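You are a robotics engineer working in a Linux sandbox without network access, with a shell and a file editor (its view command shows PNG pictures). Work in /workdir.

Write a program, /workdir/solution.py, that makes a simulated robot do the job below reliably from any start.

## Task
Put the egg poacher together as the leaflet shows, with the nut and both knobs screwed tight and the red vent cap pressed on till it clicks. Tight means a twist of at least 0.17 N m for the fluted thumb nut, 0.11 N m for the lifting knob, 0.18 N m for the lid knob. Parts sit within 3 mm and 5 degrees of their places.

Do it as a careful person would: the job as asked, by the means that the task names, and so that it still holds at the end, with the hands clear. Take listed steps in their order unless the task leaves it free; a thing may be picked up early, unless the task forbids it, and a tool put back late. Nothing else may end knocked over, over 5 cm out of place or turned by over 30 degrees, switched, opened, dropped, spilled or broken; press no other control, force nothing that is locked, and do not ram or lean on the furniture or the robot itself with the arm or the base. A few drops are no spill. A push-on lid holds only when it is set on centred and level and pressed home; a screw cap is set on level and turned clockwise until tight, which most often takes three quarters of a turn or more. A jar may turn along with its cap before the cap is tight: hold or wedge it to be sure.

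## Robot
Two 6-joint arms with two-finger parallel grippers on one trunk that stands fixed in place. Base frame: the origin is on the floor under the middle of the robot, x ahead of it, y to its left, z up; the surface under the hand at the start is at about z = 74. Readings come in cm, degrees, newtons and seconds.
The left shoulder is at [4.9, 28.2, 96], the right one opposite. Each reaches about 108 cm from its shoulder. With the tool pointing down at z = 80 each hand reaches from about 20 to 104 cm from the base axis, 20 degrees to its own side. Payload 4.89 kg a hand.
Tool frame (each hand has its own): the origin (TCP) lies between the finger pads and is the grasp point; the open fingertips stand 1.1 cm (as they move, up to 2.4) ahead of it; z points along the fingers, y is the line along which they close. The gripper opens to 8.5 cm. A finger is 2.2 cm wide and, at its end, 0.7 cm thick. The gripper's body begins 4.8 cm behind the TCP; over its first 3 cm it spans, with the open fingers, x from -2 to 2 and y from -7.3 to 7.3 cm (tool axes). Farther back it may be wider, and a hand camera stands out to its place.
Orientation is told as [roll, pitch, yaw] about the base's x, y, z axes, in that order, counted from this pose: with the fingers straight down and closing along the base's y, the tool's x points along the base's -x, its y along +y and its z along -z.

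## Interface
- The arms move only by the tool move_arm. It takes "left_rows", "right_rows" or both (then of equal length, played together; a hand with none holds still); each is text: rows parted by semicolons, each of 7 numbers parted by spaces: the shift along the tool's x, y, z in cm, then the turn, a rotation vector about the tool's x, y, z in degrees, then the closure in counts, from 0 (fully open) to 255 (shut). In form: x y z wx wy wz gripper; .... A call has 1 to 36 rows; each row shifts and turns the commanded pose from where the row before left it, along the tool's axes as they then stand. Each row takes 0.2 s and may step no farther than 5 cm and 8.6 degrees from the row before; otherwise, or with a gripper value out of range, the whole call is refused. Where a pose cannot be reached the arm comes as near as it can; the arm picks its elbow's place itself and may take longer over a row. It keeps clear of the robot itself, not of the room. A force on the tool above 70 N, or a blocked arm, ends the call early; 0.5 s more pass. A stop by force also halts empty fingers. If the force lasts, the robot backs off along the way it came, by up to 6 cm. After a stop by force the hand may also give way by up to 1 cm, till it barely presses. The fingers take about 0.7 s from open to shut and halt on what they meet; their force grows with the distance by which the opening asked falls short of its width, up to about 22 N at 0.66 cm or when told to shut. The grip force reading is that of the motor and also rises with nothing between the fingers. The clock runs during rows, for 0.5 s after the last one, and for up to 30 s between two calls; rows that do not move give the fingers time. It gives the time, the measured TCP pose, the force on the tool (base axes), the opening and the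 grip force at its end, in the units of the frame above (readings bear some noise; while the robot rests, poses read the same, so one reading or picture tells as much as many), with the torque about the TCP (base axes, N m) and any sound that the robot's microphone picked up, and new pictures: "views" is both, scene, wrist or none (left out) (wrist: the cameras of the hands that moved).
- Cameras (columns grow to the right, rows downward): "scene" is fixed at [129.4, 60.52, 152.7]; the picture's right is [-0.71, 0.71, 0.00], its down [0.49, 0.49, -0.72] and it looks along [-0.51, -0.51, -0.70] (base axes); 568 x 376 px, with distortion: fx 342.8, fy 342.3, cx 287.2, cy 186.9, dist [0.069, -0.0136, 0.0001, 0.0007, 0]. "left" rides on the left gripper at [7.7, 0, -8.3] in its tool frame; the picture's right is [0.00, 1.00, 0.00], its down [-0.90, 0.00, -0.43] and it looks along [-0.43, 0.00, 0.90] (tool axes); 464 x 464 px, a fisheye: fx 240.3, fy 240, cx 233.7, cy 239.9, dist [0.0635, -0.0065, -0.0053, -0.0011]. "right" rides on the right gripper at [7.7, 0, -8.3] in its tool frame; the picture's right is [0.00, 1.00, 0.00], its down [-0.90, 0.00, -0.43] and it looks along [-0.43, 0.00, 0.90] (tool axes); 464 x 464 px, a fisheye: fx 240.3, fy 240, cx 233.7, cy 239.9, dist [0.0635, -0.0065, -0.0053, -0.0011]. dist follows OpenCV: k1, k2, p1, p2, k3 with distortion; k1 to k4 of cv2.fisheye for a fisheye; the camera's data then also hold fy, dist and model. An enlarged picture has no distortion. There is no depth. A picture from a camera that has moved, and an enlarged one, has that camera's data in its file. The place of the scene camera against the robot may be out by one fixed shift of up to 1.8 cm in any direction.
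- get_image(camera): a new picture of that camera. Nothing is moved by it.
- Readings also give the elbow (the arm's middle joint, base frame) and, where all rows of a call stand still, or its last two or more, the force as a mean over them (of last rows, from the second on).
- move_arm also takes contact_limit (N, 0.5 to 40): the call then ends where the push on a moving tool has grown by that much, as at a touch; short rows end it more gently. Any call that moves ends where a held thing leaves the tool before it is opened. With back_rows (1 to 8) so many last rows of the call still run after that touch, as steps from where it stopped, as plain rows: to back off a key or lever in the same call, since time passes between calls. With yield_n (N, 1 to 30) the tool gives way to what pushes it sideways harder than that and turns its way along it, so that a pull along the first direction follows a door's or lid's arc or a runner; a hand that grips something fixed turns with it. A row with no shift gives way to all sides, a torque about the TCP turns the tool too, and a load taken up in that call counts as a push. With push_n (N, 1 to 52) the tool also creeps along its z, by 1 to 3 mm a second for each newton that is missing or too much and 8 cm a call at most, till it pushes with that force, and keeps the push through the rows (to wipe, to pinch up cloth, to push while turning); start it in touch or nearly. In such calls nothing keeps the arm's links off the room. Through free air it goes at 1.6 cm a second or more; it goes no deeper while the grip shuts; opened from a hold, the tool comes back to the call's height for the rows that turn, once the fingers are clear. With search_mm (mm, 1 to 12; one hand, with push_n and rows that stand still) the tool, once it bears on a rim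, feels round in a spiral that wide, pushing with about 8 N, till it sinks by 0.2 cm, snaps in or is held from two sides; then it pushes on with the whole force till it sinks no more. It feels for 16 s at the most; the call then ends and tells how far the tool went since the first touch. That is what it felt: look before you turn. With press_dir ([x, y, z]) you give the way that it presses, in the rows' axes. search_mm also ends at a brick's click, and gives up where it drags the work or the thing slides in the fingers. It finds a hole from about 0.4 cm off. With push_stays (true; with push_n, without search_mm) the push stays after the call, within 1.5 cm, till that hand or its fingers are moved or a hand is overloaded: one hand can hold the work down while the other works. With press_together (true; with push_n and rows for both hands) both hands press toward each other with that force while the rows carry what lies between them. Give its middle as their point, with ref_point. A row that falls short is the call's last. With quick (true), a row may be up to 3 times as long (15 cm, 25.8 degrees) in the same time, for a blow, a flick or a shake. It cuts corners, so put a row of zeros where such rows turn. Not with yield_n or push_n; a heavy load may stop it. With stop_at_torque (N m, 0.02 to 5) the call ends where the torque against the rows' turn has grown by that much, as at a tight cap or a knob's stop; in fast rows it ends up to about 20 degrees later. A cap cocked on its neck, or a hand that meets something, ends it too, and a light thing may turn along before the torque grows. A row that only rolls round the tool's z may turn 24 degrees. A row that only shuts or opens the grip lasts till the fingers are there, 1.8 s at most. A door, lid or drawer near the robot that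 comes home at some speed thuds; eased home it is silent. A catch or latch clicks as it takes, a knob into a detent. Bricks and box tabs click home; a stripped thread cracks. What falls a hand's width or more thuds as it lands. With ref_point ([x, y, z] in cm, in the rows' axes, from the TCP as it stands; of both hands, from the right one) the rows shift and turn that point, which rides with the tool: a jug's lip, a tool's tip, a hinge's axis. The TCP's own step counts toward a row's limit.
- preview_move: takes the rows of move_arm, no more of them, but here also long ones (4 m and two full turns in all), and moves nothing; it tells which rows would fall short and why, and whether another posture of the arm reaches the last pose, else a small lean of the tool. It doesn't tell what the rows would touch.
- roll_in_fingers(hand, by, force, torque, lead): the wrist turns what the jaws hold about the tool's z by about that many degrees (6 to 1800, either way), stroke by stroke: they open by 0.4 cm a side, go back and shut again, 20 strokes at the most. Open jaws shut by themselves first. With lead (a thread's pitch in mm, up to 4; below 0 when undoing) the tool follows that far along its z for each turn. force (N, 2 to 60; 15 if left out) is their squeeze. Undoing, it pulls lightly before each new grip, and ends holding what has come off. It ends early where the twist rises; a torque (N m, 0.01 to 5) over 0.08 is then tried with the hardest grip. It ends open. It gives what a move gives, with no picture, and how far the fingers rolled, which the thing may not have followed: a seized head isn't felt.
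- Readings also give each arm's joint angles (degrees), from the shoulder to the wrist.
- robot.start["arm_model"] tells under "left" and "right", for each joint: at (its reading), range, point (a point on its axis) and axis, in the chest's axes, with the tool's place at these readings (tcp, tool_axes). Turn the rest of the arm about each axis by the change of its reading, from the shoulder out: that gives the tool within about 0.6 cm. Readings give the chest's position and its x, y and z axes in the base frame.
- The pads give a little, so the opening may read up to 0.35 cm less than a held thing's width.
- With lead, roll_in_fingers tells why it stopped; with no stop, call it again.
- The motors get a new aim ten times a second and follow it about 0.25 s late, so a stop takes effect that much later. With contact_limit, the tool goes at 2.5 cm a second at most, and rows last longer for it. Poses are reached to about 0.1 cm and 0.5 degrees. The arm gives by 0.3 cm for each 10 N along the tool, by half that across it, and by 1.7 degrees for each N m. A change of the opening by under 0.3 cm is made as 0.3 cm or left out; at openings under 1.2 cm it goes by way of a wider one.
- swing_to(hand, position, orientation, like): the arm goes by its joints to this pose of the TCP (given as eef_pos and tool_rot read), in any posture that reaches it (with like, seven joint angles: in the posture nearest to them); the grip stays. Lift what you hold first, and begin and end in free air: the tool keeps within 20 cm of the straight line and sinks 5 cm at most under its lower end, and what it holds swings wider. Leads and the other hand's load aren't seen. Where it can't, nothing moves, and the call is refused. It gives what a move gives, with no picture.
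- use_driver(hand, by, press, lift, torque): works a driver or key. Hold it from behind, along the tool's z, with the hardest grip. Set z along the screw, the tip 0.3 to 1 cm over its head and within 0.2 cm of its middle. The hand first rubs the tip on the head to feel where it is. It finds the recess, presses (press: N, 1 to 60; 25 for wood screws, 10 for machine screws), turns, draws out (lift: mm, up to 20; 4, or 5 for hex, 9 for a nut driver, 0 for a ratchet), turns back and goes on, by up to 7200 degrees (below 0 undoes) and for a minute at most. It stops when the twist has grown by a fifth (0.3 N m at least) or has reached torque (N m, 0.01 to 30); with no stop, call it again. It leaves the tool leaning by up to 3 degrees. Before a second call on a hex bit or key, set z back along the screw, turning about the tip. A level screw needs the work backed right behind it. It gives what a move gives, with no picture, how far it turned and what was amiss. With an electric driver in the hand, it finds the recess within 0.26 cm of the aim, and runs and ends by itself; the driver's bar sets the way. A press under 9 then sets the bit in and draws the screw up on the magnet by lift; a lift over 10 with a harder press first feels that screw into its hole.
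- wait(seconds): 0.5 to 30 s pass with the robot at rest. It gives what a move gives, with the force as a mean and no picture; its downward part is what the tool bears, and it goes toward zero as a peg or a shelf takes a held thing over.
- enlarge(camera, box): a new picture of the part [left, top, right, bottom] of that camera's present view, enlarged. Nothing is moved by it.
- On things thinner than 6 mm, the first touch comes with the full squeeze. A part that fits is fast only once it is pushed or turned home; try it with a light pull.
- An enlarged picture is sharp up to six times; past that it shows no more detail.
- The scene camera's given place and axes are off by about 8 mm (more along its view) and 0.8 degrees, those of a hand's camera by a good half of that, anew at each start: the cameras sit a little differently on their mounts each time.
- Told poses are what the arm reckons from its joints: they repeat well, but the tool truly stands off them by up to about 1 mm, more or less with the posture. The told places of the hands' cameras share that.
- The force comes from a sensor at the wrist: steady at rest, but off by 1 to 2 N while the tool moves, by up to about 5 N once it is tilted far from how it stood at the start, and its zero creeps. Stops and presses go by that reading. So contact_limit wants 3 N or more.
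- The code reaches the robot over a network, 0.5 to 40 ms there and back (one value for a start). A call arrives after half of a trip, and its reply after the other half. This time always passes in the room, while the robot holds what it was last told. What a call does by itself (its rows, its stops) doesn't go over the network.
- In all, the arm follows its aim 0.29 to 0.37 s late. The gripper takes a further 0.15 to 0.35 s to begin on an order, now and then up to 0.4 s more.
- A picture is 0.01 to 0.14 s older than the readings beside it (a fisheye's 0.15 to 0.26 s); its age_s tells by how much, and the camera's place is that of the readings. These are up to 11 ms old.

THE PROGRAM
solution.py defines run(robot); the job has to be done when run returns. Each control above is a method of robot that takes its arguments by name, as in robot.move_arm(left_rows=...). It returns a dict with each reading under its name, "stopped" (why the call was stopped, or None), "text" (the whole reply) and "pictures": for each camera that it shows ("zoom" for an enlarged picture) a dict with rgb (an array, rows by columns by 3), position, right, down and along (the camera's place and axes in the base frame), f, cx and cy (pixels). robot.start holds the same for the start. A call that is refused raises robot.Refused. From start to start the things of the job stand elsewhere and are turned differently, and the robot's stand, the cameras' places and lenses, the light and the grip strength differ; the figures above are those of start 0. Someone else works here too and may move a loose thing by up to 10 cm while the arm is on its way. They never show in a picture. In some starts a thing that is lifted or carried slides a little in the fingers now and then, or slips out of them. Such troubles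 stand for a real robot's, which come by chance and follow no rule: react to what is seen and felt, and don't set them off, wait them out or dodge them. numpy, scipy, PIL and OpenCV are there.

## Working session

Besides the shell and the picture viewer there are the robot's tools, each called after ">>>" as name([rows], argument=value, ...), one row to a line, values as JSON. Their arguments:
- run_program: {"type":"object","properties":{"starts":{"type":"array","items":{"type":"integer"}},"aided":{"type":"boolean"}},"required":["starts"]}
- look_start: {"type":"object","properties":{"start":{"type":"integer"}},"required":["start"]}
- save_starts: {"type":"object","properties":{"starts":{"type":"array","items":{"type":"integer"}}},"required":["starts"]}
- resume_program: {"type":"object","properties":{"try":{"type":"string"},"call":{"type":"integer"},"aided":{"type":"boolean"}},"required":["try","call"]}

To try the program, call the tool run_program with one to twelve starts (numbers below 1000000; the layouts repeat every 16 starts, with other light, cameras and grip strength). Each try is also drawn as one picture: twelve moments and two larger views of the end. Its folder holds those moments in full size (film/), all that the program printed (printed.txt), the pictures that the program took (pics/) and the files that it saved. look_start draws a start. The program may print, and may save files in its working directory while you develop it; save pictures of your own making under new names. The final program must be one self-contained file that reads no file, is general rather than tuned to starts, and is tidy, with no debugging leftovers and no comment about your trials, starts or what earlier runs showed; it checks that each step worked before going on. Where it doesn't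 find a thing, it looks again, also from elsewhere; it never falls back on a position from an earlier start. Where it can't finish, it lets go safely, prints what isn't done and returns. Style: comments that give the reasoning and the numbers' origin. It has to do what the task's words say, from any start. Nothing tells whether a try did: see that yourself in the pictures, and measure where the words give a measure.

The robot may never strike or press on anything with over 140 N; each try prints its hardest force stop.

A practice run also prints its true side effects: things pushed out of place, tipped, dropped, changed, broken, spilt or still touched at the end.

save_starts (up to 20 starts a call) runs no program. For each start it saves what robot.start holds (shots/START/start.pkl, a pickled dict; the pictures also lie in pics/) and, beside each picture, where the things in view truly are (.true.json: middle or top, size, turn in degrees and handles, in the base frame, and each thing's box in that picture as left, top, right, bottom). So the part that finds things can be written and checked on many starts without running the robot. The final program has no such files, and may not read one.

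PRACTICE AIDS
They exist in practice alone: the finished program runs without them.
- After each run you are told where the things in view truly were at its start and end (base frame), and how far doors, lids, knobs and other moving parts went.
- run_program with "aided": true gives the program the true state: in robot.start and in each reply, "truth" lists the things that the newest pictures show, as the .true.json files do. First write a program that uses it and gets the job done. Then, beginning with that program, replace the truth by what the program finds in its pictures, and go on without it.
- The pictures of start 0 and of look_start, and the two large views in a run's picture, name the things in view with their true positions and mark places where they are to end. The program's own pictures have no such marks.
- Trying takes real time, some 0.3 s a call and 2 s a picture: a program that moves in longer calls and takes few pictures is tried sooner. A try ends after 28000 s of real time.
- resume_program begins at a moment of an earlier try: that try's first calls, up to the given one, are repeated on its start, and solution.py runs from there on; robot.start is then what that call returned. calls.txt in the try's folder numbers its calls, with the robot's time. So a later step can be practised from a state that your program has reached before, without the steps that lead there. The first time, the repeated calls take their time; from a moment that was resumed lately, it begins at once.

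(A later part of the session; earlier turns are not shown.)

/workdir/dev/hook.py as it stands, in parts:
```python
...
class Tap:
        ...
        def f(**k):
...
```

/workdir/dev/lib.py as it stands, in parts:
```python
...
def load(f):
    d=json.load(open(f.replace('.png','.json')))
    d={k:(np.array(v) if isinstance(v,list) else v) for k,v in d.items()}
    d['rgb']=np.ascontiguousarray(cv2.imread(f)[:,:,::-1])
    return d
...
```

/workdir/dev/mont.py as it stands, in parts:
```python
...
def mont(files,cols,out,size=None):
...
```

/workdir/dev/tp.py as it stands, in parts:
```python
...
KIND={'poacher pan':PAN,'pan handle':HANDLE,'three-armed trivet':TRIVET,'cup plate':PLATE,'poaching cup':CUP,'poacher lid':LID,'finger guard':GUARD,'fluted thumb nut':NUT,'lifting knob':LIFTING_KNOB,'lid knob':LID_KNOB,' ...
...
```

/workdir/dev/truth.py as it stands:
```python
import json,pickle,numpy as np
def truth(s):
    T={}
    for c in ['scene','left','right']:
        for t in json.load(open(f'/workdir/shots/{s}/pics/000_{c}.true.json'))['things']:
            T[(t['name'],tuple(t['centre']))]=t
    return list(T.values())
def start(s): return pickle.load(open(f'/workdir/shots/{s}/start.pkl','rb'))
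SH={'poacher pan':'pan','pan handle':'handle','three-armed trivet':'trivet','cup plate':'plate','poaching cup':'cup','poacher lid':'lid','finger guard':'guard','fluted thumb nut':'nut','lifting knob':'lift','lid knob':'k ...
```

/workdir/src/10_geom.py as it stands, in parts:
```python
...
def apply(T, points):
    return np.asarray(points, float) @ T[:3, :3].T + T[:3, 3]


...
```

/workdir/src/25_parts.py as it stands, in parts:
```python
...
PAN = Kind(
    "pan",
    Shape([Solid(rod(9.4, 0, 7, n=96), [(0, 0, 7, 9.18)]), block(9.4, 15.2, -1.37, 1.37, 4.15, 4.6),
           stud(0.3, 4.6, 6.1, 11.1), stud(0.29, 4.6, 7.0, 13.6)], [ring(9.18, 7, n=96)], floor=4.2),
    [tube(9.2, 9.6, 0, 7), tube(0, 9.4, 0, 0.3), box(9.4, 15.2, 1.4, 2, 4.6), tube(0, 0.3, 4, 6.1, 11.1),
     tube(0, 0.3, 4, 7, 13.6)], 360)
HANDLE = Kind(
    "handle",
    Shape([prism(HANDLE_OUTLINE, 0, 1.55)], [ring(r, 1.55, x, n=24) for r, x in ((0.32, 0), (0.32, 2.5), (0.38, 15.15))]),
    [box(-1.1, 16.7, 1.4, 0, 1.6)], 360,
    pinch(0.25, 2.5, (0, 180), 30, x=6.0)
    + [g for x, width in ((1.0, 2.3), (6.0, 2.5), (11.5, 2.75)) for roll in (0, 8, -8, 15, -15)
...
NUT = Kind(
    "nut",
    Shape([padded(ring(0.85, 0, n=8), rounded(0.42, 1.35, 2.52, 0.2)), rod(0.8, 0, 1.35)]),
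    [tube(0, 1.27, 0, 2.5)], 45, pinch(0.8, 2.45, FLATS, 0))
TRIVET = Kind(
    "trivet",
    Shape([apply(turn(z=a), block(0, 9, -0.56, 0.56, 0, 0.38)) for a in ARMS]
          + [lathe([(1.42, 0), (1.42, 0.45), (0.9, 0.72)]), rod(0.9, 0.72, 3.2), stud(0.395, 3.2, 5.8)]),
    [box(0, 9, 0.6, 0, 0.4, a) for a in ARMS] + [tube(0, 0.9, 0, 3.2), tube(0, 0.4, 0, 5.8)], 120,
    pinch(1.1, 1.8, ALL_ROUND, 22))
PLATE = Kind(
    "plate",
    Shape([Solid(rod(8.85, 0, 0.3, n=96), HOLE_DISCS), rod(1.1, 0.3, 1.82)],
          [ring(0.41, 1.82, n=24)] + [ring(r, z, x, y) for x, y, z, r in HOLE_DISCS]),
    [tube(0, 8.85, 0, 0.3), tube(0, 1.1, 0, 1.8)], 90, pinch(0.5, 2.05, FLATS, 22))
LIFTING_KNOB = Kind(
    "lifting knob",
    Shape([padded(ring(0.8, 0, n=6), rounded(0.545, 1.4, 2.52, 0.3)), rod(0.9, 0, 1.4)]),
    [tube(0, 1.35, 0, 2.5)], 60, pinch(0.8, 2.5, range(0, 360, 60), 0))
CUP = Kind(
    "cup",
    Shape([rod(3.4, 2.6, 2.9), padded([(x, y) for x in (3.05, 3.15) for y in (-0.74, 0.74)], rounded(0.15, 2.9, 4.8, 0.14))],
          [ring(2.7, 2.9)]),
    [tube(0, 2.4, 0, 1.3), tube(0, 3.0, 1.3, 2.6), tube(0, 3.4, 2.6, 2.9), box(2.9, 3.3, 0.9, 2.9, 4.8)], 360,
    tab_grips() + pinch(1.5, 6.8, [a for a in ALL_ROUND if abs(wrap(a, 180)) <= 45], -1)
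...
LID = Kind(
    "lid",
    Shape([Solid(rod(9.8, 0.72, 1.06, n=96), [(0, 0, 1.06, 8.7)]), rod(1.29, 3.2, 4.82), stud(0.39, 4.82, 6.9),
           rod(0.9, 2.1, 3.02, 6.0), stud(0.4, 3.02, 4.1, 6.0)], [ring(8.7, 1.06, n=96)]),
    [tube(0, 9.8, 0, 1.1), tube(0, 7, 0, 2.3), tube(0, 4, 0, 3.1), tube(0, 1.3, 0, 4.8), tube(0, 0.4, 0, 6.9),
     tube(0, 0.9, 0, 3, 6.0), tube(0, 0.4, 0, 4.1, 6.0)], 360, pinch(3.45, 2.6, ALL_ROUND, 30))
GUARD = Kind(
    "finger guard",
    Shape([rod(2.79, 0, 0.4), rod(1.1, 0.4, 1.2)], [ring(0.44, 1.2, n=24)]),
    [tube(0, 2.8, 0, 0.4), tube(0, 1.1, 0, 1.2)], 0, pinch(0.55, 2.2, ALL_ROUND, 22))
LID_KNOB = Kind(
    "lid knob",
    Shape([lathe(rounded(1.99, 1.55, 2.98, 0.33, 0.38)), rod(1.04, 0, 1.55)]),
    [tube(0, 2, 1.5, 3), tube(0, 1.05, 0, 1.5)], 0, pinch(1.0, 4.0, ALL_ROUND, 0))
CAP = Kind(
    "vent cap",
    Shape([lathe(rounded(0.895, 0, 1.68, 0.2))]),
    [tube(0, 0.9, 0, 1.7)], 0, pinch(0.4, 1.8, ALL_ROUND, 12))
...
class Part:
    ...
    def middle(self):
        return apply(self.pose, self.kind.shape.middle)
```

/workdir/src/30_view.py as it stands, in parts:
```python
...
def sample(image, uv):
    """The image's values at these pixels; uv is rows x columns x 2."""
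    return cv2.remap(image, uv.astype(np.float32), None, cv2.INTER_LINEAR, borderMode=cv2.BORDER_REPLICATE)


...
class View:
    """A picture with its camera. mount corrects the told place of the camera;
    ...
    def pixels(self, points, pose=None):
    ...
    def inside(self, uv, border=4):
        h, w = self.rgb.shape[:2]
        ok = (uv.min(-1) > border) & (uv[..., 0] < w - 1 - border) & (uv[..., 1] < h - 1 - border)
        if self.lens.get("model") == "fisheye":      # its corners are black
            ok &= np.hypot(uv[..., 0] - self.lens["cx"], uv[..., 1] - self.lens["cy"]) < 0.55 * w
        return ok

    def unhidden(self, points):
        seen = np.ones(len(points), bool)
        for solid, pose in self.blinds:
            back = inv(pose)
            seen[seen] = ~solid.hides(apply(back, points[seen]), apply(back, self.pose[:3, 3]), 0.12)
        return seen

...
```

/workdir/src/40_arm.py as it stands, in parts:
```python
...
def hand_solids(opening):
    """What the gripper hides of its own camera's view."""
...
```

>>> run_program(starts=[19,20,21,22,23,24,25,26,27,29,31])

```text
start 19: the program ran to its end; ended at 90 s after 54 calls; force stops 0; side effects: none; picture: runs/016_start19/film.png
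truly, at the start (base frame, cm): poacher pan middle [74.0, -2.2, 77.5], turned 90.0 degrees; pan handle middle [74.6, 22.2, 74.8], turned -96.0 degrees; three-armed trivet middle [49.5, 37.1, 76.9], turned 50.0 degrees; cup plate middle [48.9, -39.0, 74.9], turned 92.0 degrees; poaching cup middle [61.2, 9.0, 76.4], turned 149.0 degrees; poaching cup middle [82.0, 23.2, 76.4], turned -179.0 degrees; poaching cup middle [99.5, 22.3, 76.4], turned -179.0 degrees; poaching cup middle [62.8, 20.3, 76.4], turned -166.0 degrees; poacher lid middle [85.1, -31.3, 77.4], turned -9.0 degrees; finger guard middle [66.3, -23.8, 74.6], turned 58.0 degrees; fluted thumb nut middle [81.4, 16.1, 75.2], turned -133.0 degrees; lifting knob middle [87.3, 7.2, 75.2], turned 140.0 degrees; lid knob middle [80.6, -49.0, 75.5], turned 111.0 degrees; vent cap middle [91.7, 8.3, 74.8], turned -4.0 degrees; leaflet middle [44.1, -1.0, 87.3], turned 90.0 degrees
truly, at the end (base frame, cm): poacher pan middle [74.0, -2.2, 77.5], turned 90.0 degrees; pan handle middle [74.6, 22.2, 74.8], turned -96.0 degrees; three-armed trivet middle [49.5, 37.1, 76.9], turned 50.0 degrees; cup plate middle [48.9, -39.0, 74.9], turned 92.0 degrees; poaching cup middle [61.2, 9.0, 76.4], turned 149.0 degrees; poaching cup middle [82.0, 23.2, 76.4], turned -179.0 degrees; poaching cup middle [99.5, 22.3, 76.4], turned -179.0 degrees; poaching cup middle [62.8, 20.3, 76.4], turned -166.0 degrees; poacher lid middle [85.1, -31.3, 77.4], turned -9.0 degrees; finger guard middle [66.3, -23.8, 74.6], turned 58.0 degrees; fluted thumb nut middle [81.4, 16.1, 75.2], turned -133.0 degrees; lifting knob middle [87.3, 7.2, 75.2], turned 140.0 degrees; lid knob middle [80.6, -49.0, 75.5], turned 111.0 degrees; vent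 cap middle [91.7, 8.3, 74.8], turned -4.0 degrees; leaflet middle [44.1, -1.0, 87.3], turned 90.0 degrees
right 74.004 [0.11 0.39 0.38 0.23 0.23 -0.22]
left 73.899 [-0.18 -0.31 -1.77 -0.01 0.32 -0.19]

start 20: the program ran to its end; ended at 87 s after 53 calls; force stops 0; side effects: none; picture: runs/016_start20/film.png
truly, at the start (base frame, cm): poacher pan middle [69.0, 7.8, 77.5], turned 90.0 degrees; pan handle middle [80.1, 32.7, 74.8], turned 71.0 degrees; three-armed trivet middle [44.6, 50.2, 76.9], turned 155.0 degrees; cup plate middle [42.7, -29.6, 74.9], turned -124.0 degrees; poaching cup middle [58.8, 26.3, 76.4], turned 134.0 degrees; poaching cup middle [69.1, 25.6, 76.4], turned 92.0 degrees; poaching cup middle [60.8, 41.1, 76.4], turned -98.0 degrees; poaching cup middle [74.4, 49.0, 76.4], turned 25.0 degrees; poacher lid middle [72.5, -19.5, 77.4], turned -30.0 degrees; finger guard middle [62.7, -10.5, 74.6], turned 63.0 degrees; fluted thumb nut middle [88.2, 9.7, 75.2], turned 10.0 degrees; lifting knob middle [66.6, 54.1, 75.2], turned 76.0 degrees; lid knob middle [69.6, -37.5, 75.5], turned -137.0 degrees; vent cap middle [88.5, 0.3, 74.8], turned -129.0 degrees; leaflet middle [40.8, 7.3, 87.3], turned 90.0 degrees
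truly, at the end (base frame, cm): poacher pan middle [69.0, 7.8, 77.5], turned 90.0 degrees; pan handle middle [80.1, 32.7, 74.8], turned 71.0 degrees; three-armed trivet middle [44.6, 50.2, 76.9], turned 155.0 degrees; cup plate middle [42.7, -29.6, 74.9], turned -124.0 degrees; poaching cup middle [58.8, 26.3, 76.4], turned 134.0 degrees; poaching cup middle [69.1, 25.6, 76.4], turned 92.0 degrees; poaching cup middle [60.8, 41.1, 76.4], turned -98.0 degrees; poaching cup middle [74.4, 49.0, 76.4], turned 25.0 degrees; poacher lid middle [72.5, -19.5, 77.4], turned -30.0 degrees; finger guard middle [62.7, -10.5, 74.6], turned 63.0 degrees; fluted thumb nut middle [88.2, 9.7, 75.2], turned 10.0 degrees; lifting knob middle [66.6, 54.1, 75.2], turned 76.0 degrees; lid knob middle [69.6, -37.5, 75.5], turned -137.0 degrees; vent cap middle [88.5, 0.3, 74.8], turned -129.0 degrees
right 73.979 [-0.37 -0.05 -0.38 -0.04 0.20 0.01]
left 74.077 [-0.07 0.44 0.58 0.47 -0.12 -0.26]

start 21: the program ran to its end; ended at 86 s after 53 calls; force stops 0; side effects: none; picture: runs/016_start21/film.png
truly, at the start (base frame, cm): poacher pan middle [79.0, 2.8, 77.5], turned 90.0 degrees; pan handle middle [90.4, 13.4, 74.8], turned 95.0 degrees; three-armed trivet middle [52.8, 40.3, 76.9], turned 168.0 degrees; cup plate middle [52.8, -33.7, 74.9], turned 90.0 degrees; poaching cup middle [66.4, 18.2, 76.4], turned 168.0 degrees; poaching cup middle [81.8, 21.8, 76.4], turned 8.0 degrees; poaching cup middle [79.6, 49.9, 76.4], turned -145.0 degrees; poaching cup middle [100.4, 29.3, 76.4], turned 51.0 degrees; poacher lid middle [86.5, -25.7, 77.4], turned -30.0 degrees; finger guard middle [64.4, -15.2, 74.6], turned 85.0 degrees; fluted thumb nut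 middle [101.1, 44.1, 75.2], turned -48.0 degrees; lifting knob middle [84.1, 33.9, 75.2], turned -161.0 degrees; lid knob middle [78.0, -47.1, 75.5], turned 80.0 degrees; vent cap middle [64.7, 4.2, 74.8], turned -38.0 degrees; leaflet middle [49.1, 4.0, 87.3], turned 90.0 degrees
truly, at the end (base frame, cm): poacher pan middle [79.0, 2.8, 77.5], turned 90.0 degrees; pan handle middle [90.4, 13.4, 74.8], turned 95.0 degrees; three-armed trivet middle [52.8, 40.3, 76.9], turned 168.0 degrees; cup plate middle [52.8, -33.7, 74.9], turned 90.0 degrees; poaching cup middle [66.4, 18.2, 76.4], turned 168.0 degrees; poaching cup middle [81.8, 21.8, 76.4], turned 8.0 degrees; poaching cup middle [79.6, 49.9, 76.4], turned -145.0 degrees; poaching cup middle [100.4, 29.3, 76.4], turned 51.0 degrees; poacher lid middle [86.5, -25.7, 77.4], turned -30.0 degrees; finger guard middle [64.4, -15.2, 74.6], turned 85.0 degrees; fluted thumb nut middle [101.1, 44.1, 75.2], turned -48.0 degrees; lifting knob middle [84.1, 33.9, 75.2], turned -161.0 degrees; lid knob middle [78.0, -47.1, 75.5], turned 80.0 degrees; vent cap middle [64.7, 4.2, 74.8], turned -38.0 degrees
right 73.906 [0.33 0.01 0.15 0.16 0.28 -0.09]
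left 74.011 [0.37 -0.21 -0.14 0.13 0.02 -0.10]

start 22: the program ran to its end; ended at 85 s after 51 calls; force stops 0; side effects: none; picture: runs/016_start22/film.png
truly, at the start (base frame, cm): poacher pan middle [76.2, -7.1, 77.5], turned 94.0 degrees; pan handle middle [78.9, 17.1, 74.8], turned -77.0 degrees; three-armed trivet middle [60.2, 42.8, 76.9], turned -159.0 degrees; cup plate middle [55.1, -43.0, 74.9], turned 122.0 degrees; poaching cup middle [62.0, 4.0, 76.4], turned 160.0 degrees; poaching cup middle [93.0, 23.7, 76.4], turned 44.0 degrees; poaching cup middle [64.2, 18.6, 76.4], turned -134.0 degrees; poaching cup middle [90.4, 45.8, 76.4], turned 178.0 degrees; poacher lid middle [84.6, -33.2, 77.4], turned 1.0 degrees; finger guard middle [60.6, -13.2, 74.6], turned 92.0 degrees; fluted thumb nut middle [55.5, 22.1, 75.2], turned -32.0 degrees; lifting knob middle [84.6, 37.9, 75.2], turned -179.0 degrees; lid knob middle [78.6, -49.9, 75.5], turned 25.0 degrees; vent cap middle [98.9, -6.5, 74.8], turned -90.0 degrees; leaflet middle [46.0, -5.9, 87.3], turned 90.0 degrees
truly, at the end (base frame, cm): poacher pan middle [76.2, -7.1, 77.5], turned 94.0 degrees; pan handle middle [78.9, 17.1, 74.8], turned -77.0 degrees; three-armed trivet middle [60.2, 42.8, 76.9], turned -159.0 degrees; cup plate middle [55.1, -43.0, 74.9], turned 122.0 degrees; poaching cup middle [62.0, 4.0, 76.4], turned 160.0 degrees; poaching cup middle [93.0, 23.7, 76.4], turned 44.0 degrees; poaching cup middle [64.2, 18.6, 76.4], turned -134.0 degrees; poaching cup middle [90.4, 45.8, 76.4], turned 178.0 degrees; poacher lid middle [84.6, -33.2, 77.4], turned 1.0 degrees; finger guard middle [60.6, -13.2, 74.6], turned 92.0 degrees; fluted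 thumb nut middle [55.5, 22.1, 75.2], turned -32.0 degrees; lifting knob middle [84.6, 37.9, 75.2], turned -179.0 degrees; lid knob middle [78.6, -49.9, 75.5], turned 25.0 degrees; vent cap middle [98.9, -6.5, 74.8], turned -90.0 degrees; leaflet middle [46.0, -5.9, 87.3], turned 90.0 degrees
right 73.933 [-0.09 0.29 -0.43 -0.43 -0.23 -0.08]
left 73.991 [-0.24 0.31 -0.32 0.18 0.21 -0.07]

start 23: the program ran to its end; ended at 87 s after 53 calls; force stops 0; side effects: none; picture: runs/016_start23/film.png
truly, at the start (base frame, cm): poacher pan middle [84.0, 12.8, 77.5], turned 90.0 degrees; pan handle middle [76.4, 35.7, 74.8], turned -166.0 degrees; three-armed trivet middle [62.5, 53.5, 76.9], turned -92.0 degrees; cup plate middle [64.0, -23.4, 74.9], turned -42.0 degrees; poaching cup middle [71.2, 24.4, 76.4], turned 152.0 degrees; poaching cup middle [99.7, 17.1, 76.4], turned 155.0 degrees; poaching cup middle [84.0, 48.7, 76.4], turned 113.0 degrees; poaching cup middle [109.4, 29.8, 76.4], turned 145.0 degrees; poacher lid middle [94.3, -17.3, 77.4], turned -165.0 degrees; finger guard middle [69.1, 4.0, 74.6], turned 15.0 degrees; fluted thumb nut middle [84.0, 58.8, 75.2], turned 10.0 degrees; lifting knob middle [107.4, 47.9, 75.2], turned 41.0 degrees; lid knob middle [94.9, -34.4, 75.5], turned 152.0 degrees; vent cap middle [81.1, 27.9, 74.8], turned -109.0 degrees; leaflet middle [54.1, 14.0, 87.3], turned 90.0 degrees
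truly, at the end (base frame, cm): poacher pan middle [84.0, 12.8, 77.5], turned 90.0 degrees; pan handle middle [76.4, 35.7, 74.8], turned -166.0 degrees; three-armed trivet middle [62.5, 53.5, 76.9], turned -92.0 degrees; cup plate middle [64.0, -23.4, 74.9], turned -42.0 degrees; poaching cup middle [71.2, 24.4, 76.4], turned 152.0 degrees; poaching cup middle [99.7, 17.1, 76.4], turned 155.0 degrees; poaching cup middle [84.0, 48.7, 76.4], turned 113.0 degrees; poaching cup middle [109.4, 29.8, 76.4], turned 145.0 degrees; poacher lid middle [94.3, -17.3, 77.4], turned -165.0 degrees; finger guard middle [69.1, 4.0, 74.6], turned 15.0 degrees; fluted thumb nut middle [84.0, 58.8, 75.2], turned 10.0 degrees; lifting knob middle [107.4, 47.9, 75.2], turned 41.0 degrees; lid knob middle [94.9, -34.4, 75.5], turned 152.0 degrees; vent cap middle [81.1, 27.9, 74.8], turned -109.0 degrees; leaflet middle [54.1, 14.0, 87.3], turned 90.0 degrees
right 73.924 [-0.19 0.08 -0.73 -0.10 0.32 -0.05]
left 73.93 [-0.00 0.14 0.03 0.17 -0.47 -0.37]

start 24: the program ran to its end; ended at 86 s after 53 calls; force stops 0; side effects: none; picture: runs/016_start24/film.png
truly, at the start (base frame, cm): poacher pan middle [56.3, 18.0, 77.5], turned 87.0 degrees; pan handle middle [62.9, 57.8, 74.8], turned -4.0 degrees; three-armed trivet middle [39.4, 55.8, 76.9], turned -156.0 degrees; cup plate middle [40.4, -17.1, 74.9], turned -113.0 degrees; poaching cup middle [65.3, 36.8, 76.4], turned 77.0 degrees; poaching cup middle [63.9, 48.0, 76.4], turned 130.0 degrees; poaching cup middle [87.5, 22.9, 76.4], turned 175.0 degrees; poaching cup middle [72.3, 68.9, 76.4], turned 103.0 degrees; poacher lid middle [73.2, -8.7, 77.4], turned -165.0 degrees; finger guard middle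 [49.4, -1.1, 74.6], turned 88.0 degrees; fluted thumb nut middle [77.4, 41.0, 75.2], turned -164.0 degrees; lifting knob middle [49.4, 36.3, 75.2], turned -72.0 degrees; lid knob middle [61.5, -25.2, 75.5], turned 74.0 degrees; vent cap middle [74.6, 12.3, 74.8], turned 149.0 degrees; leaflet middle [30.9, 20.8, 87.3], turned 90.0 degrees
truly, at the end (base frame, cm): poacher pan middle [56.3, 18.0, 77.5], turned 87.0 degrees; pan handle middle [62.9, 57.8, 74.8], turned -4.0 degrees; three-armed trivet middle [39.4, 55.8, 76.9], turned -156.0 degrees; cup plate middle [40.4, -17.1, 74.9], turned -113.0 degrees; poaching cup middle [65.3, 36.8, 76.4], turned 77.0 degrees; poaching cup middle [63.9, 48.0, 76.4], turned 130.0 degrees; poaching cup middle [87.5, 22.9, 76.4], turned 175.0 degrees; poaching cup middle [72.3, 68.9, 76.4], turned 103.0 degrees; poacher lid middle [73.2, -8.7, 77.4], turned -165.0 degrees; finger guard middle [49.4, -1.1, 74.6], turned 88.0 degrees; fluted thumb nut middle [77.4, 41.0, 75.2], turned -164.0 degrees; lifting knob middle [49.4, 36.3, 75.2], turned -72.0 degrees; lid knob middle [61.5, -25.2, 75.5], turned 74.0 degrees; vent cap middle [74.6, 12.3, 74.8], turned 149.0 degrees; leaflet middle [30.9, 20.8, 87.3], turned 90.0 degrees
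right 73.974 [-0.07 0.38 0.41 0.69 0.29 -0.40]
left 73.933 [-0.48 -0.05 -0.21 0.28 0.35 -0.61]

start 25: the program ran to its end; ended at 85 s after 53 calls; force stops 0; side effects: none; picture: runs/016_start25/film.png
truly, at the start (base frame, cm): poacher pan middle [84.0, 12.8, 77.5], turned 90.0 degrees; pan handle middle [102.1, 22.1, 74.8], turned 60.0 degrees; three-armed trivet middle [58.1, 54.6, 76.9], turned -28.0 degrees; cup plate middle [57.0, -20.8, 74.9], turned -90.0 degrees; poaching cup middle [70.3, 26.2, 76.4], turned 165.0 degrees; poaching cup middle [85.4, 31.1, 76.4], turned -93.0 degrees; poaching cup middle [98.2, 43.9, 76.4], turned 61.0 degrees; poaching cup middle [76.1, 63.3, 76.4], turned 126.0 degrees; poacher lid middle [86.8, -15.7, 77.4], turned -25.0 degrees; finger guard middle [68.8, 3.6, 74.6], turned -117.0 degrees; fluted thumb nut middle [80.3, 41.1, 75.2], turned -125.0 degrees; lifting knob middle [97.7, 55.9, 75.2], turned 124.0 degrees; lid knob middle [77.7, -36.7, 75.5], turned -59.0 degrees; vent cap middle [101.1, 7.0, 74.8], turned -66.0 degrees; leaflet middle [54.1, 14.0, 87.3], turned 90.0 degrees
truly, at the end (base frame, cm): poacher pan middle [84.0, 12.8, 77.5], turned 90.0 degrees; pan handle middle [102.1, 22.1, 74.8], turned 60.0 degrees; three-armed trivet middle [58.1, 54.6, 76.9], turned -28.0 degrees; cup plate middle [57.0, -20.8, 74.9], turned -90.0 degrees; poaching cup middle [70.3, 26.2, 76.4], turned 165.0 degrees; poaching cup middle [85.4, 31.1, 76.4], turned -93.0 degrees; poaching cup middle [98.2, 43.9, 76.4], turned 61.0 degrees; poaching cup middle [76.1, 63.3, 76.4], turned 126.0 degrees; poacher lid middle [86.8, -15.7, 77.4], turned -25.0 degrees; finger guard middle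 [68.8, 3.6, 74.6], turned -117.0 degrees; fluted thumb nut middle [80.3, 41.1, 75.2], turned -125.0 degrees; lifting knob middle [97.7, 55.9, 75.2], turned 124.0 degrees; lid knob middle [77.7, -36.7, 75.5], turned -59.0 degrees; vent cap middle [101.1, 7.0, 74.8], turned -66.0 degrees; churn paddle middle [70.0, 99.0, 75.5], turned 115.0 degrees
right 73.921 [0.19 -0.00 0.89 0.57 -0.13 0.02]
left 74.053 [-0.33 0.40 0.50 0.21 0.12 0.42]

start 26: the program ran to its end; ended at 87 s after 53 calls; force stops 0; side effects: none; picture: runs/016_start26/film.png
truly, at the start (base frame, cm): poacher pan middle [75.4, 2.2, 77.5], turned 86.0 degrees; pan handle middle [82.3, 28.0, 74.8], turned 88.0 degrees; three-armed trivet middle [55.5, 49.5, 76.9], turned 25.0 degrees; cup plate middle [57.8, -33.0, 74.9], turned 88.0 degrees; poaching cup middle [61.5, 11.4, 76.4], turned 165.0 degrees; poaching cup middle [101.4, 21.4, 76.4], turned 67.0 degrees; poaching cup middle [47.0, 33.3, 76.4], turned -28.0 degrees; poaching cup middle [62.8, 31.5, 76.4], turned 92.0 degrees; poacher lid middle [88.4, -25.2, 77.4], turned 167.0 degrees; finger guard middle [95.6, 0.1, 74.6], turned -89.0 degrees; fluted thumb nut middle [74.3, 32.6, 75.2], turned 108.0 degrees; lifting knob middle [91.5, 18.6, 75.2], turned 132.0 degrees; lid knob middle [70.8, -34.2, 75.5], turned 93.0 degrees; vent cap middle [74.8, 23.3, 74.8], turned -15.0 degrees; leaflet middle [44.1, 4.0, 87.3], turned 90.0 degrees
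truly, at the end (base frame, cm): poacher pan middle [75.4, 2.2, 77.5], turned 86.0 degrees; pan handle middle [82.3, 28.0, 74.8], turned 88.0 degrees; three-armed trivet middle [55.5, 49.5, 76.9], turned 25.0 degrees; cup plate middle [57.8, -33.0, 74.9], turned 88.0 degrees; poaching cup middle [61.5, 11.4, 76.4], turned 165.0 degrees; poaching cup middle [101.4, 21.4, 76.4], turned 67.0 degrees; poaching cup middle [47.0, 33.3, 76.4], turned -28.0 degrees; poaching cup middle [62.8, 31.5, 76.4], turned 92.0 degrees; poacher lid middle [88.4, -25.2, 77.4], turned 167.0 degrees; finger guard middle [95.6, 0.1, 74.6], turned -89.0 degrees; fluted thumb nut middle [74.3, 32.6, 75.2], turned 108.0 degrees; lifting knob middle [91.5, 18.6, 75.2], turned 132.0 degrees; lid knob middle [70.8, -34.2, 75.5], turned 93.0 degrees; vent cap middle [74.8, 23.3, 74.8], turned -15.0 degrees; leaflet middle [44.1, 4.0, 87.3], turned 90.0 degrees
right 74.032 [0.59 0.19 0.24 -0.02 -0.08 0.10]
left 73.95 [0.30 -0.07 -0.36 0.25 -0.02 0.29]

start 27: the program ran to its end; ended at 86 s after 53 calls; force stops 0; side effects: none; picture: runs/016_start27/film.png
truly, at the start (base frame, cm): poacher pan middle [78.6, -6.8, 77.5], turned -5.0 degrees; pan handle middle [79.4, 20.7, 74.8], turned 9.0 degrees; three-armed trivet middle [47.8, 28.3, 76.9], turned 89.0 degrees; cup plate middle [47.6, -39.6, 74.9], turned -14.0 degrees; poaching cup middle [58.1, 2.0, 76.4], turned 171.0 degrees; poaching cup middle [60.1, 13.2, 76.4], turned -179.0 degrees; poaching cup middle [87.1, 12.4, 76.4], turned 173.0 degrees; poaching cup middle [62.3, 41.9, 76.4], turned -96.0 degrees; poacher lid middle [79.5, -34.5, 77.4], turned -18.0 degrees; finger guard middle [60.7, -23.3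, 74.6], turned 72.0 degrees; fluted thumb nut middle [71.5, 8.4, 75.2], turned -37.0 degrees; lifting knob middle [66.4, 32.6, 75.2], turned -143.0 degrees; lid knob middle [73.6, -52.8, 75.5], turned -146.0 degrees; vent cap middle [60.1, -15.4, 74.8], turned -73.0 degrees; leaflet middle [40.6, -5.3, 87.3], turned 91.0 degrees
truly, at the end (base frame, cm): poacher pan middle [78.6, -6.8, 77.5], turned -5.0 degrees; pan handle middle [79.4, 20.7, 74.8], turned 9.0 degrees; three-armed trivet middle [47.8, 28.3, 76.9], turned 89.0 degrees; cup plate middle [47.6, -39.6, 74.9], turned -14.0 degrees; poaching cup middle [58.1, 2.0, 76.4], turned 171.0 degrees; poaching cup middle [60.1, 13.2, 76.4], turned -179.0 degrees; poaching cup middle [87.1, 12.4, 76.4], turned 173.0 degrees; poaching cup middle [62.3, 41.9, 76.4], turned -96.0 degrees; poacher lid middle [79.5, -34.5, 77.4], turned -18.0 degrees; finger guard middle [60.7, -23.3, 74.6], turned 72.0 degrees; fluted thumb nut middle [71.5, 8.4, 75.2], turned -37.0 degrees; lifting knob middle [66.4, 32.6, 75.2], turned -143.0 degrees; lid knob middle [73.6, -52.8, 75.5], turned -146.0 degrees; vent cap middle [60.1, -15.4, 74.8], turned -73.0 degrees; leaflet middle [40.6, -5.3, 87.3], turned 91.0 degrees
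right 73.997 [-0.50 0.15 0.72 0.02 -0.09 0.20]
left 74.047 [-0.14 0.14 -0.14 -0.46 -0.13 -0.37]

start 29: the program ran to its end; ended at 92 s after 54 calls; force stops 0; side effects: none; picture: runs/016_start29/film.png
truly, at the start (base frame, cm): poacher pan middle [65.0, -1.3, 77.5], turned 86.0 degrees; pan handle middle [95.8, 19.2, 74.8], turned 3.0 degrees; three-armed trivet middle [54.9, 39.7, 76.9], turned 90.0 degrees; cup plate middle [44.0, -38.7, 74.9], turned 83.0 degrees; poaching cup middle [81.9, 7.2, 76.4], turned -112.0 degrees; poaching cup middle [63.3, 20.7, 76.4], turned -8.0 degrees; poaching cup middle [75.3, 20.1, 76.4], turned -150.0 degrees; poaching cup middle [64.0, 53.6, 76.4], turned 15.0 degrees; poacher lid middle [72.5, -29.5, 77.4], turned -30.0 degrees; finger guard middle [58.9, -23.8, 74.6], turned 72.0 degrees; fluted thumb nut middle [81.0, 34.5, 75.2], turned -113.0 degrees; lifting knob middle [73.9, 31.8, 75.2], turned -169.0 degrees; lid knob middle [70.4, -51.1, 75.5], turned -177.0 degrees; vent cap middle [53.9, 16.3, 74.8], turned 44.0 degrees; leaflet middle [40.6, -1.3, 87.3], turned 92.0 degrees
truly, at the end (base frame, cm): poacher pan middle [65.0, -1.3, 77.5], turned 86.0 degrees; pan handle middle [95.8, 19.2, 74.8], turned 3.0 degrees; three-armed trivet middle [54.9, 39.7, 76.9], turned 90.0 degrees; cup plate middle [44.0, -38.7, 74.9], turned 83.0 degrees; poaching cup middle [81.9, 7.2, 76.4], turned -112.0 degrees; poaching cup middle [63.3, 20.7, 76.4], turned -8.0 degrees; poaching cup middle [75.3, 20.1, 76.4], turned -150.0 degrees; poaching cup middle [64.0, 53.6, 76.4], turned 15.0 degrees; poacher lid middle [72.5, -29.5, 77.4], turned -30.0 degrees; finger guard middle [58.9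, -23.8, 74.6], turned 72.0 degrees; fluted thumb nut middle [81.0, 34.5, 75.2], turned -113.0 degrees; lifting knob middle [73.9, 31.8, 75.2], turned -169.0 degrees; lid knob middle [70.4, -51.1, 75.5], turned -177.0 degrees; vent cap middle [53.9, 16.3, 74.8], turned 44.0 degrees; leaflet middle [40.6, -1.3, 87.3], turned 92.0 degrees
right 73.953 [-0.15 0.08 0.35 0.14 -0.14 -0.35]
left 74.053 [-0.20 0.52 0.07 0.21 -0.06 0.02]

start 31: the program ran to its end; ended at 81 s after 51 calls; force stops 0; side effects: none; picture: runs/016_start31/film.png
truly, at the start (base frame, cm): poacher pan middle [79.0, -2.2, 77.5], turned 90.0 degrees; pan handle middle [97.0, -4.9, 74.8], turned -102.0 degrees; three-armed trivet middle [53.1, 40.7, 76.9], turned -118.0 degrees; cup plate middle [53.3, -35.4, 74.9], turned 2.0 degrees; poaching cup middle [66.9, 7.6, 76.4], turned 164.0 degrees; poaching cup middle [101.5, 14.1, 76.4], turned 81.0 degrees; poaching cup middle [78.8, 29.5, 76.4], turned 118.0 degrees; poaching cup middle [97.5, 26.0, 76.4], turned 115.0 degrees; poacher lid middle [92.7, -29.8, 77.4], turned -170.0 degrees; finger guard middle [71.7, -27.0, 74.6], turned 128.0 degrees; fluted thumb nut middle [99.5, 42.8, 75.2], turned 20.0 degrees; lifting knob middle [72.6, 37.5, 75.2], turned -145.0 degrees; lid knob middle [69.9, -42.3, 75.5], turned -144.0 degrees; vent cap middle [82.8, 21.7, 74.8], turned -8.0 degrees; leaflet middle [50.7, -1.4, 87.3], turned 90.0 degrees
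truly, at the end (base frame, cm): poacher pan middle [79.0, -2.2, 77.5], turned 90.0 degrees; pan handle middle [97.0, -4.9, 74.8], turned -102.0 degrees; three-armed trivet middle [53.1, 40.7, 76.9], turned -118.0 degrees; cup plate middle [53.3, -35.4, 74.9], turned 2.0 degrees; poaching cup middle [66.9, 7.6, 76.4], turned 164.0 degrees; poaching cup middle [101.5, 14.1, 76.4], turned 81.0 degrees; poaching cup middle [78.8, 29.5, 76.4], turned 118.0 degrees; poaching cup middle [97.5, 26.0, 76.4], turned 115.0 degrees; poacher lid middle [92.7, -29.8, 77.4], turned -170.0 degrees; finger guard middle [71.7, -27.0, 74.6], turned 128.0 degrees; fluted thumb nut middle [99.5, 42.8, 75.2], turned 20.0 degrees; lifting knob middle [72.6, 37.5, 75.2], turned -145.0 degrees; lid knob middle [69.9, -42.3, 75.5], turned -144.0 degrees; vent cap middle [82.8, 21.7, 74.8], turned -8.0 degrees; leaflet middle [50.7, -1.4, 87.3], turned 90.0 degrees
right 73.913 [0.11 -0.47 0.26 -0.20 0.17 0.18]
left 73.973 [-0.21 0.09 0.02 -0.85 -0.25 0.42]
```

```bash
cd /workdir && cat > dev/sv.py <<'E'
from tp import *
import pickle
K={k.name:k for k in KIND.values()}
SV=sorted(int(f.split('/')[-1][:-4]) for f in glob.glob('/workdir/dev/survey/*.pkl'))
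def survey(s,cal=True):
    data,tr,mounts,st=pickle.load(open(f'/workdir/dev/survey/{s}.pkl','rb'))
    out=[]
    for tag,lens,png,h,pose,op in data:
        v=View({**lens,'rgb':cv2.imdecode(png,1)},mounts[h] if cal else np.eye(4),[(so,pose) for so in hand_solids(round(op,1))])
        out.append((tag,v))
    return out,[Part(K[n],p) for n,p in tr],st
E
cat > dev/s1.py <<'E'
from sv import *
PT={PLATE:[(5.2,0,.3),(0,6.5,.3),(-3,0,.3),(0,-7,.3)],TRIVET:[(0,4,.38),(0,7,.38),(4.3,-2.5,.38)],HANDLE:[(6,0,1.55),(11,0,1.55)],CUP:[(0,3.05,2.9),(-3.05,0,2.9),(0,0,2.9)],NUT:[(0,0,2.5)],LIFTING_KNOB:[(0,0,2.5)],CAP:[(0,0,1.6)],GUARD:[(2,0,.4),(-2,0,.4)],LID_KNOB:[(0,0,3)],LID:[(9.25,0,1.06),(-9.25,0,1.06),(0,9.25,1.06)],PAN:[(0,0,7),(4,0,7),(0,4,7)]}
R={k:[] for k in PT};TB=[];TS=[]
for s in SV:
    vs,parts,st=survey(s)
    for tag,v in vs:
        if tag!='raw': continue
        c=v.pose[:3,3]
        g=np.array([[(x,y,74) for x in np.arange(55,105,1.)] for y in np.arange(c[1]-25,c[1]+25,1.)]);uv=v.pixels(g)
        t=sample(v.tones,uv)[v.inside(uv)];tb=np.median(t,0);TB.append(tb)
        for p in parts:
            if p.kind in PT:
                pts=apply(p.pose,PT[p.kind]);uv=v.pixels(pts)
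                if v.inside(uv,30).all() and v.unhidden(pts).all() and np.linalg.norm((p.middle-c)[:2])<32 and p.middle[0]>c[0]-12:
                    R[p.kind]+=list(sample(v.tones,uv[None])[0]-tb)
np.set_printoptions(precision=2,suppress=True)
print('table',np.percentile(TB,[0,50,100],axis=0).T.tolist())
for k,r in R.items(): print(f'{k.name:13}',len(r),*np.percentile(r,[0,5,50,95,100],axis=0).T)
ims=[]
for s in (16,20,23,24,27,29):
    vs,parts,st=survey(s);r=[v for t,v in vs if t=='raw'];ims+=[r[i].rgb[:,:,::-1] for i in (0,1,2,3,5)]
mont(ims,6,'/workdir/pics/m.png',300)
E
python3 dev/s1.py
```

```text
table [[4.800067901611328, 4.993149042129517, 5.211928367614746], [0.0760904848575592, 0.32621681690216064, 0.47550296783447266], [0.037711530923843384, 0.10806442052125931, 0.18559801578521729]]
plate         108 [-0.27 -0.15  0.24  0.65  0.71] [-0.44 -0.35 -0.27 -0.16 -0.07] [-0.16 -0.14 -0.09 -0.04 -0.03]
trivet        69 [-0.32 -0.09  0.48  0.67  0.69] [-0.35 -0.35 -0.3  -0.25 -0.21] [-0.16 -0.16 -0.12 -0.08 -0.06]
handle        64 [-0.46 -0.37 -0.18  0.05  0.18] [-0.37 -0.34 -0.32 -0.28 -0.27] [-0.19 -0.18 -0.16 -0.13 -0.12]
cup           366 [-0.21 -0.07  0.27  0.44  0.53] [-0.41 -0.3  -0.12  0.04  0.1 ] [0.1  0.19 0.37 0.63 0.73]
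nut           39 [0.22 0.22 0.49 0.68 0.77] [-0.43 -0.37 -0.32 -0.26 -0.23] [-0.17 -0.16 -0.12 -0.08 -0.05]
lifting knob  32 [-0.24 -0.21  0.16  0.32  0.35] [-0.93 -0.9  -0.74 -0.56 -0.52] [-0.55 -0.53 -0.45 -0.35 -0.24]
vent cap      39 [-0.23 -0.17  0.03  0.11  0.17] [0.55 0.64 0.82 0.97 1.01] [-0.14 -0.13 -0.09 -0.06 -0.05]
finger guard  88 [-0.78 -0.63 -0.23  0.05  0.16] [-0.35 -0.33 -0.29 -0.22 -0.18] [-0.18 -0.17 -0.14 -0.11 -0.09]
lid knob      35 [-0.62 -0.57 -0.31  0.04  0.05] [-0.36 -0.35 -0.29 -0.17 -0.1 ] [-0.17 -0.17 -0.14 -0.11 -0.09]
lid           102 [-0.18 -0.01  0.47  0.69  0.76] [-0.47 -0.44 -0.29 -0.21 -0.18] [-0.17 -0.15 -0.11 -0.06 -0.05]
pan           147 [-0.28  0.11  0.51  0.68  0.78] [-0.45 -0.38 -0.31 -0.23 -0.22] [-0.16 -0.16 -0.12 -0.06 -0.04]
```

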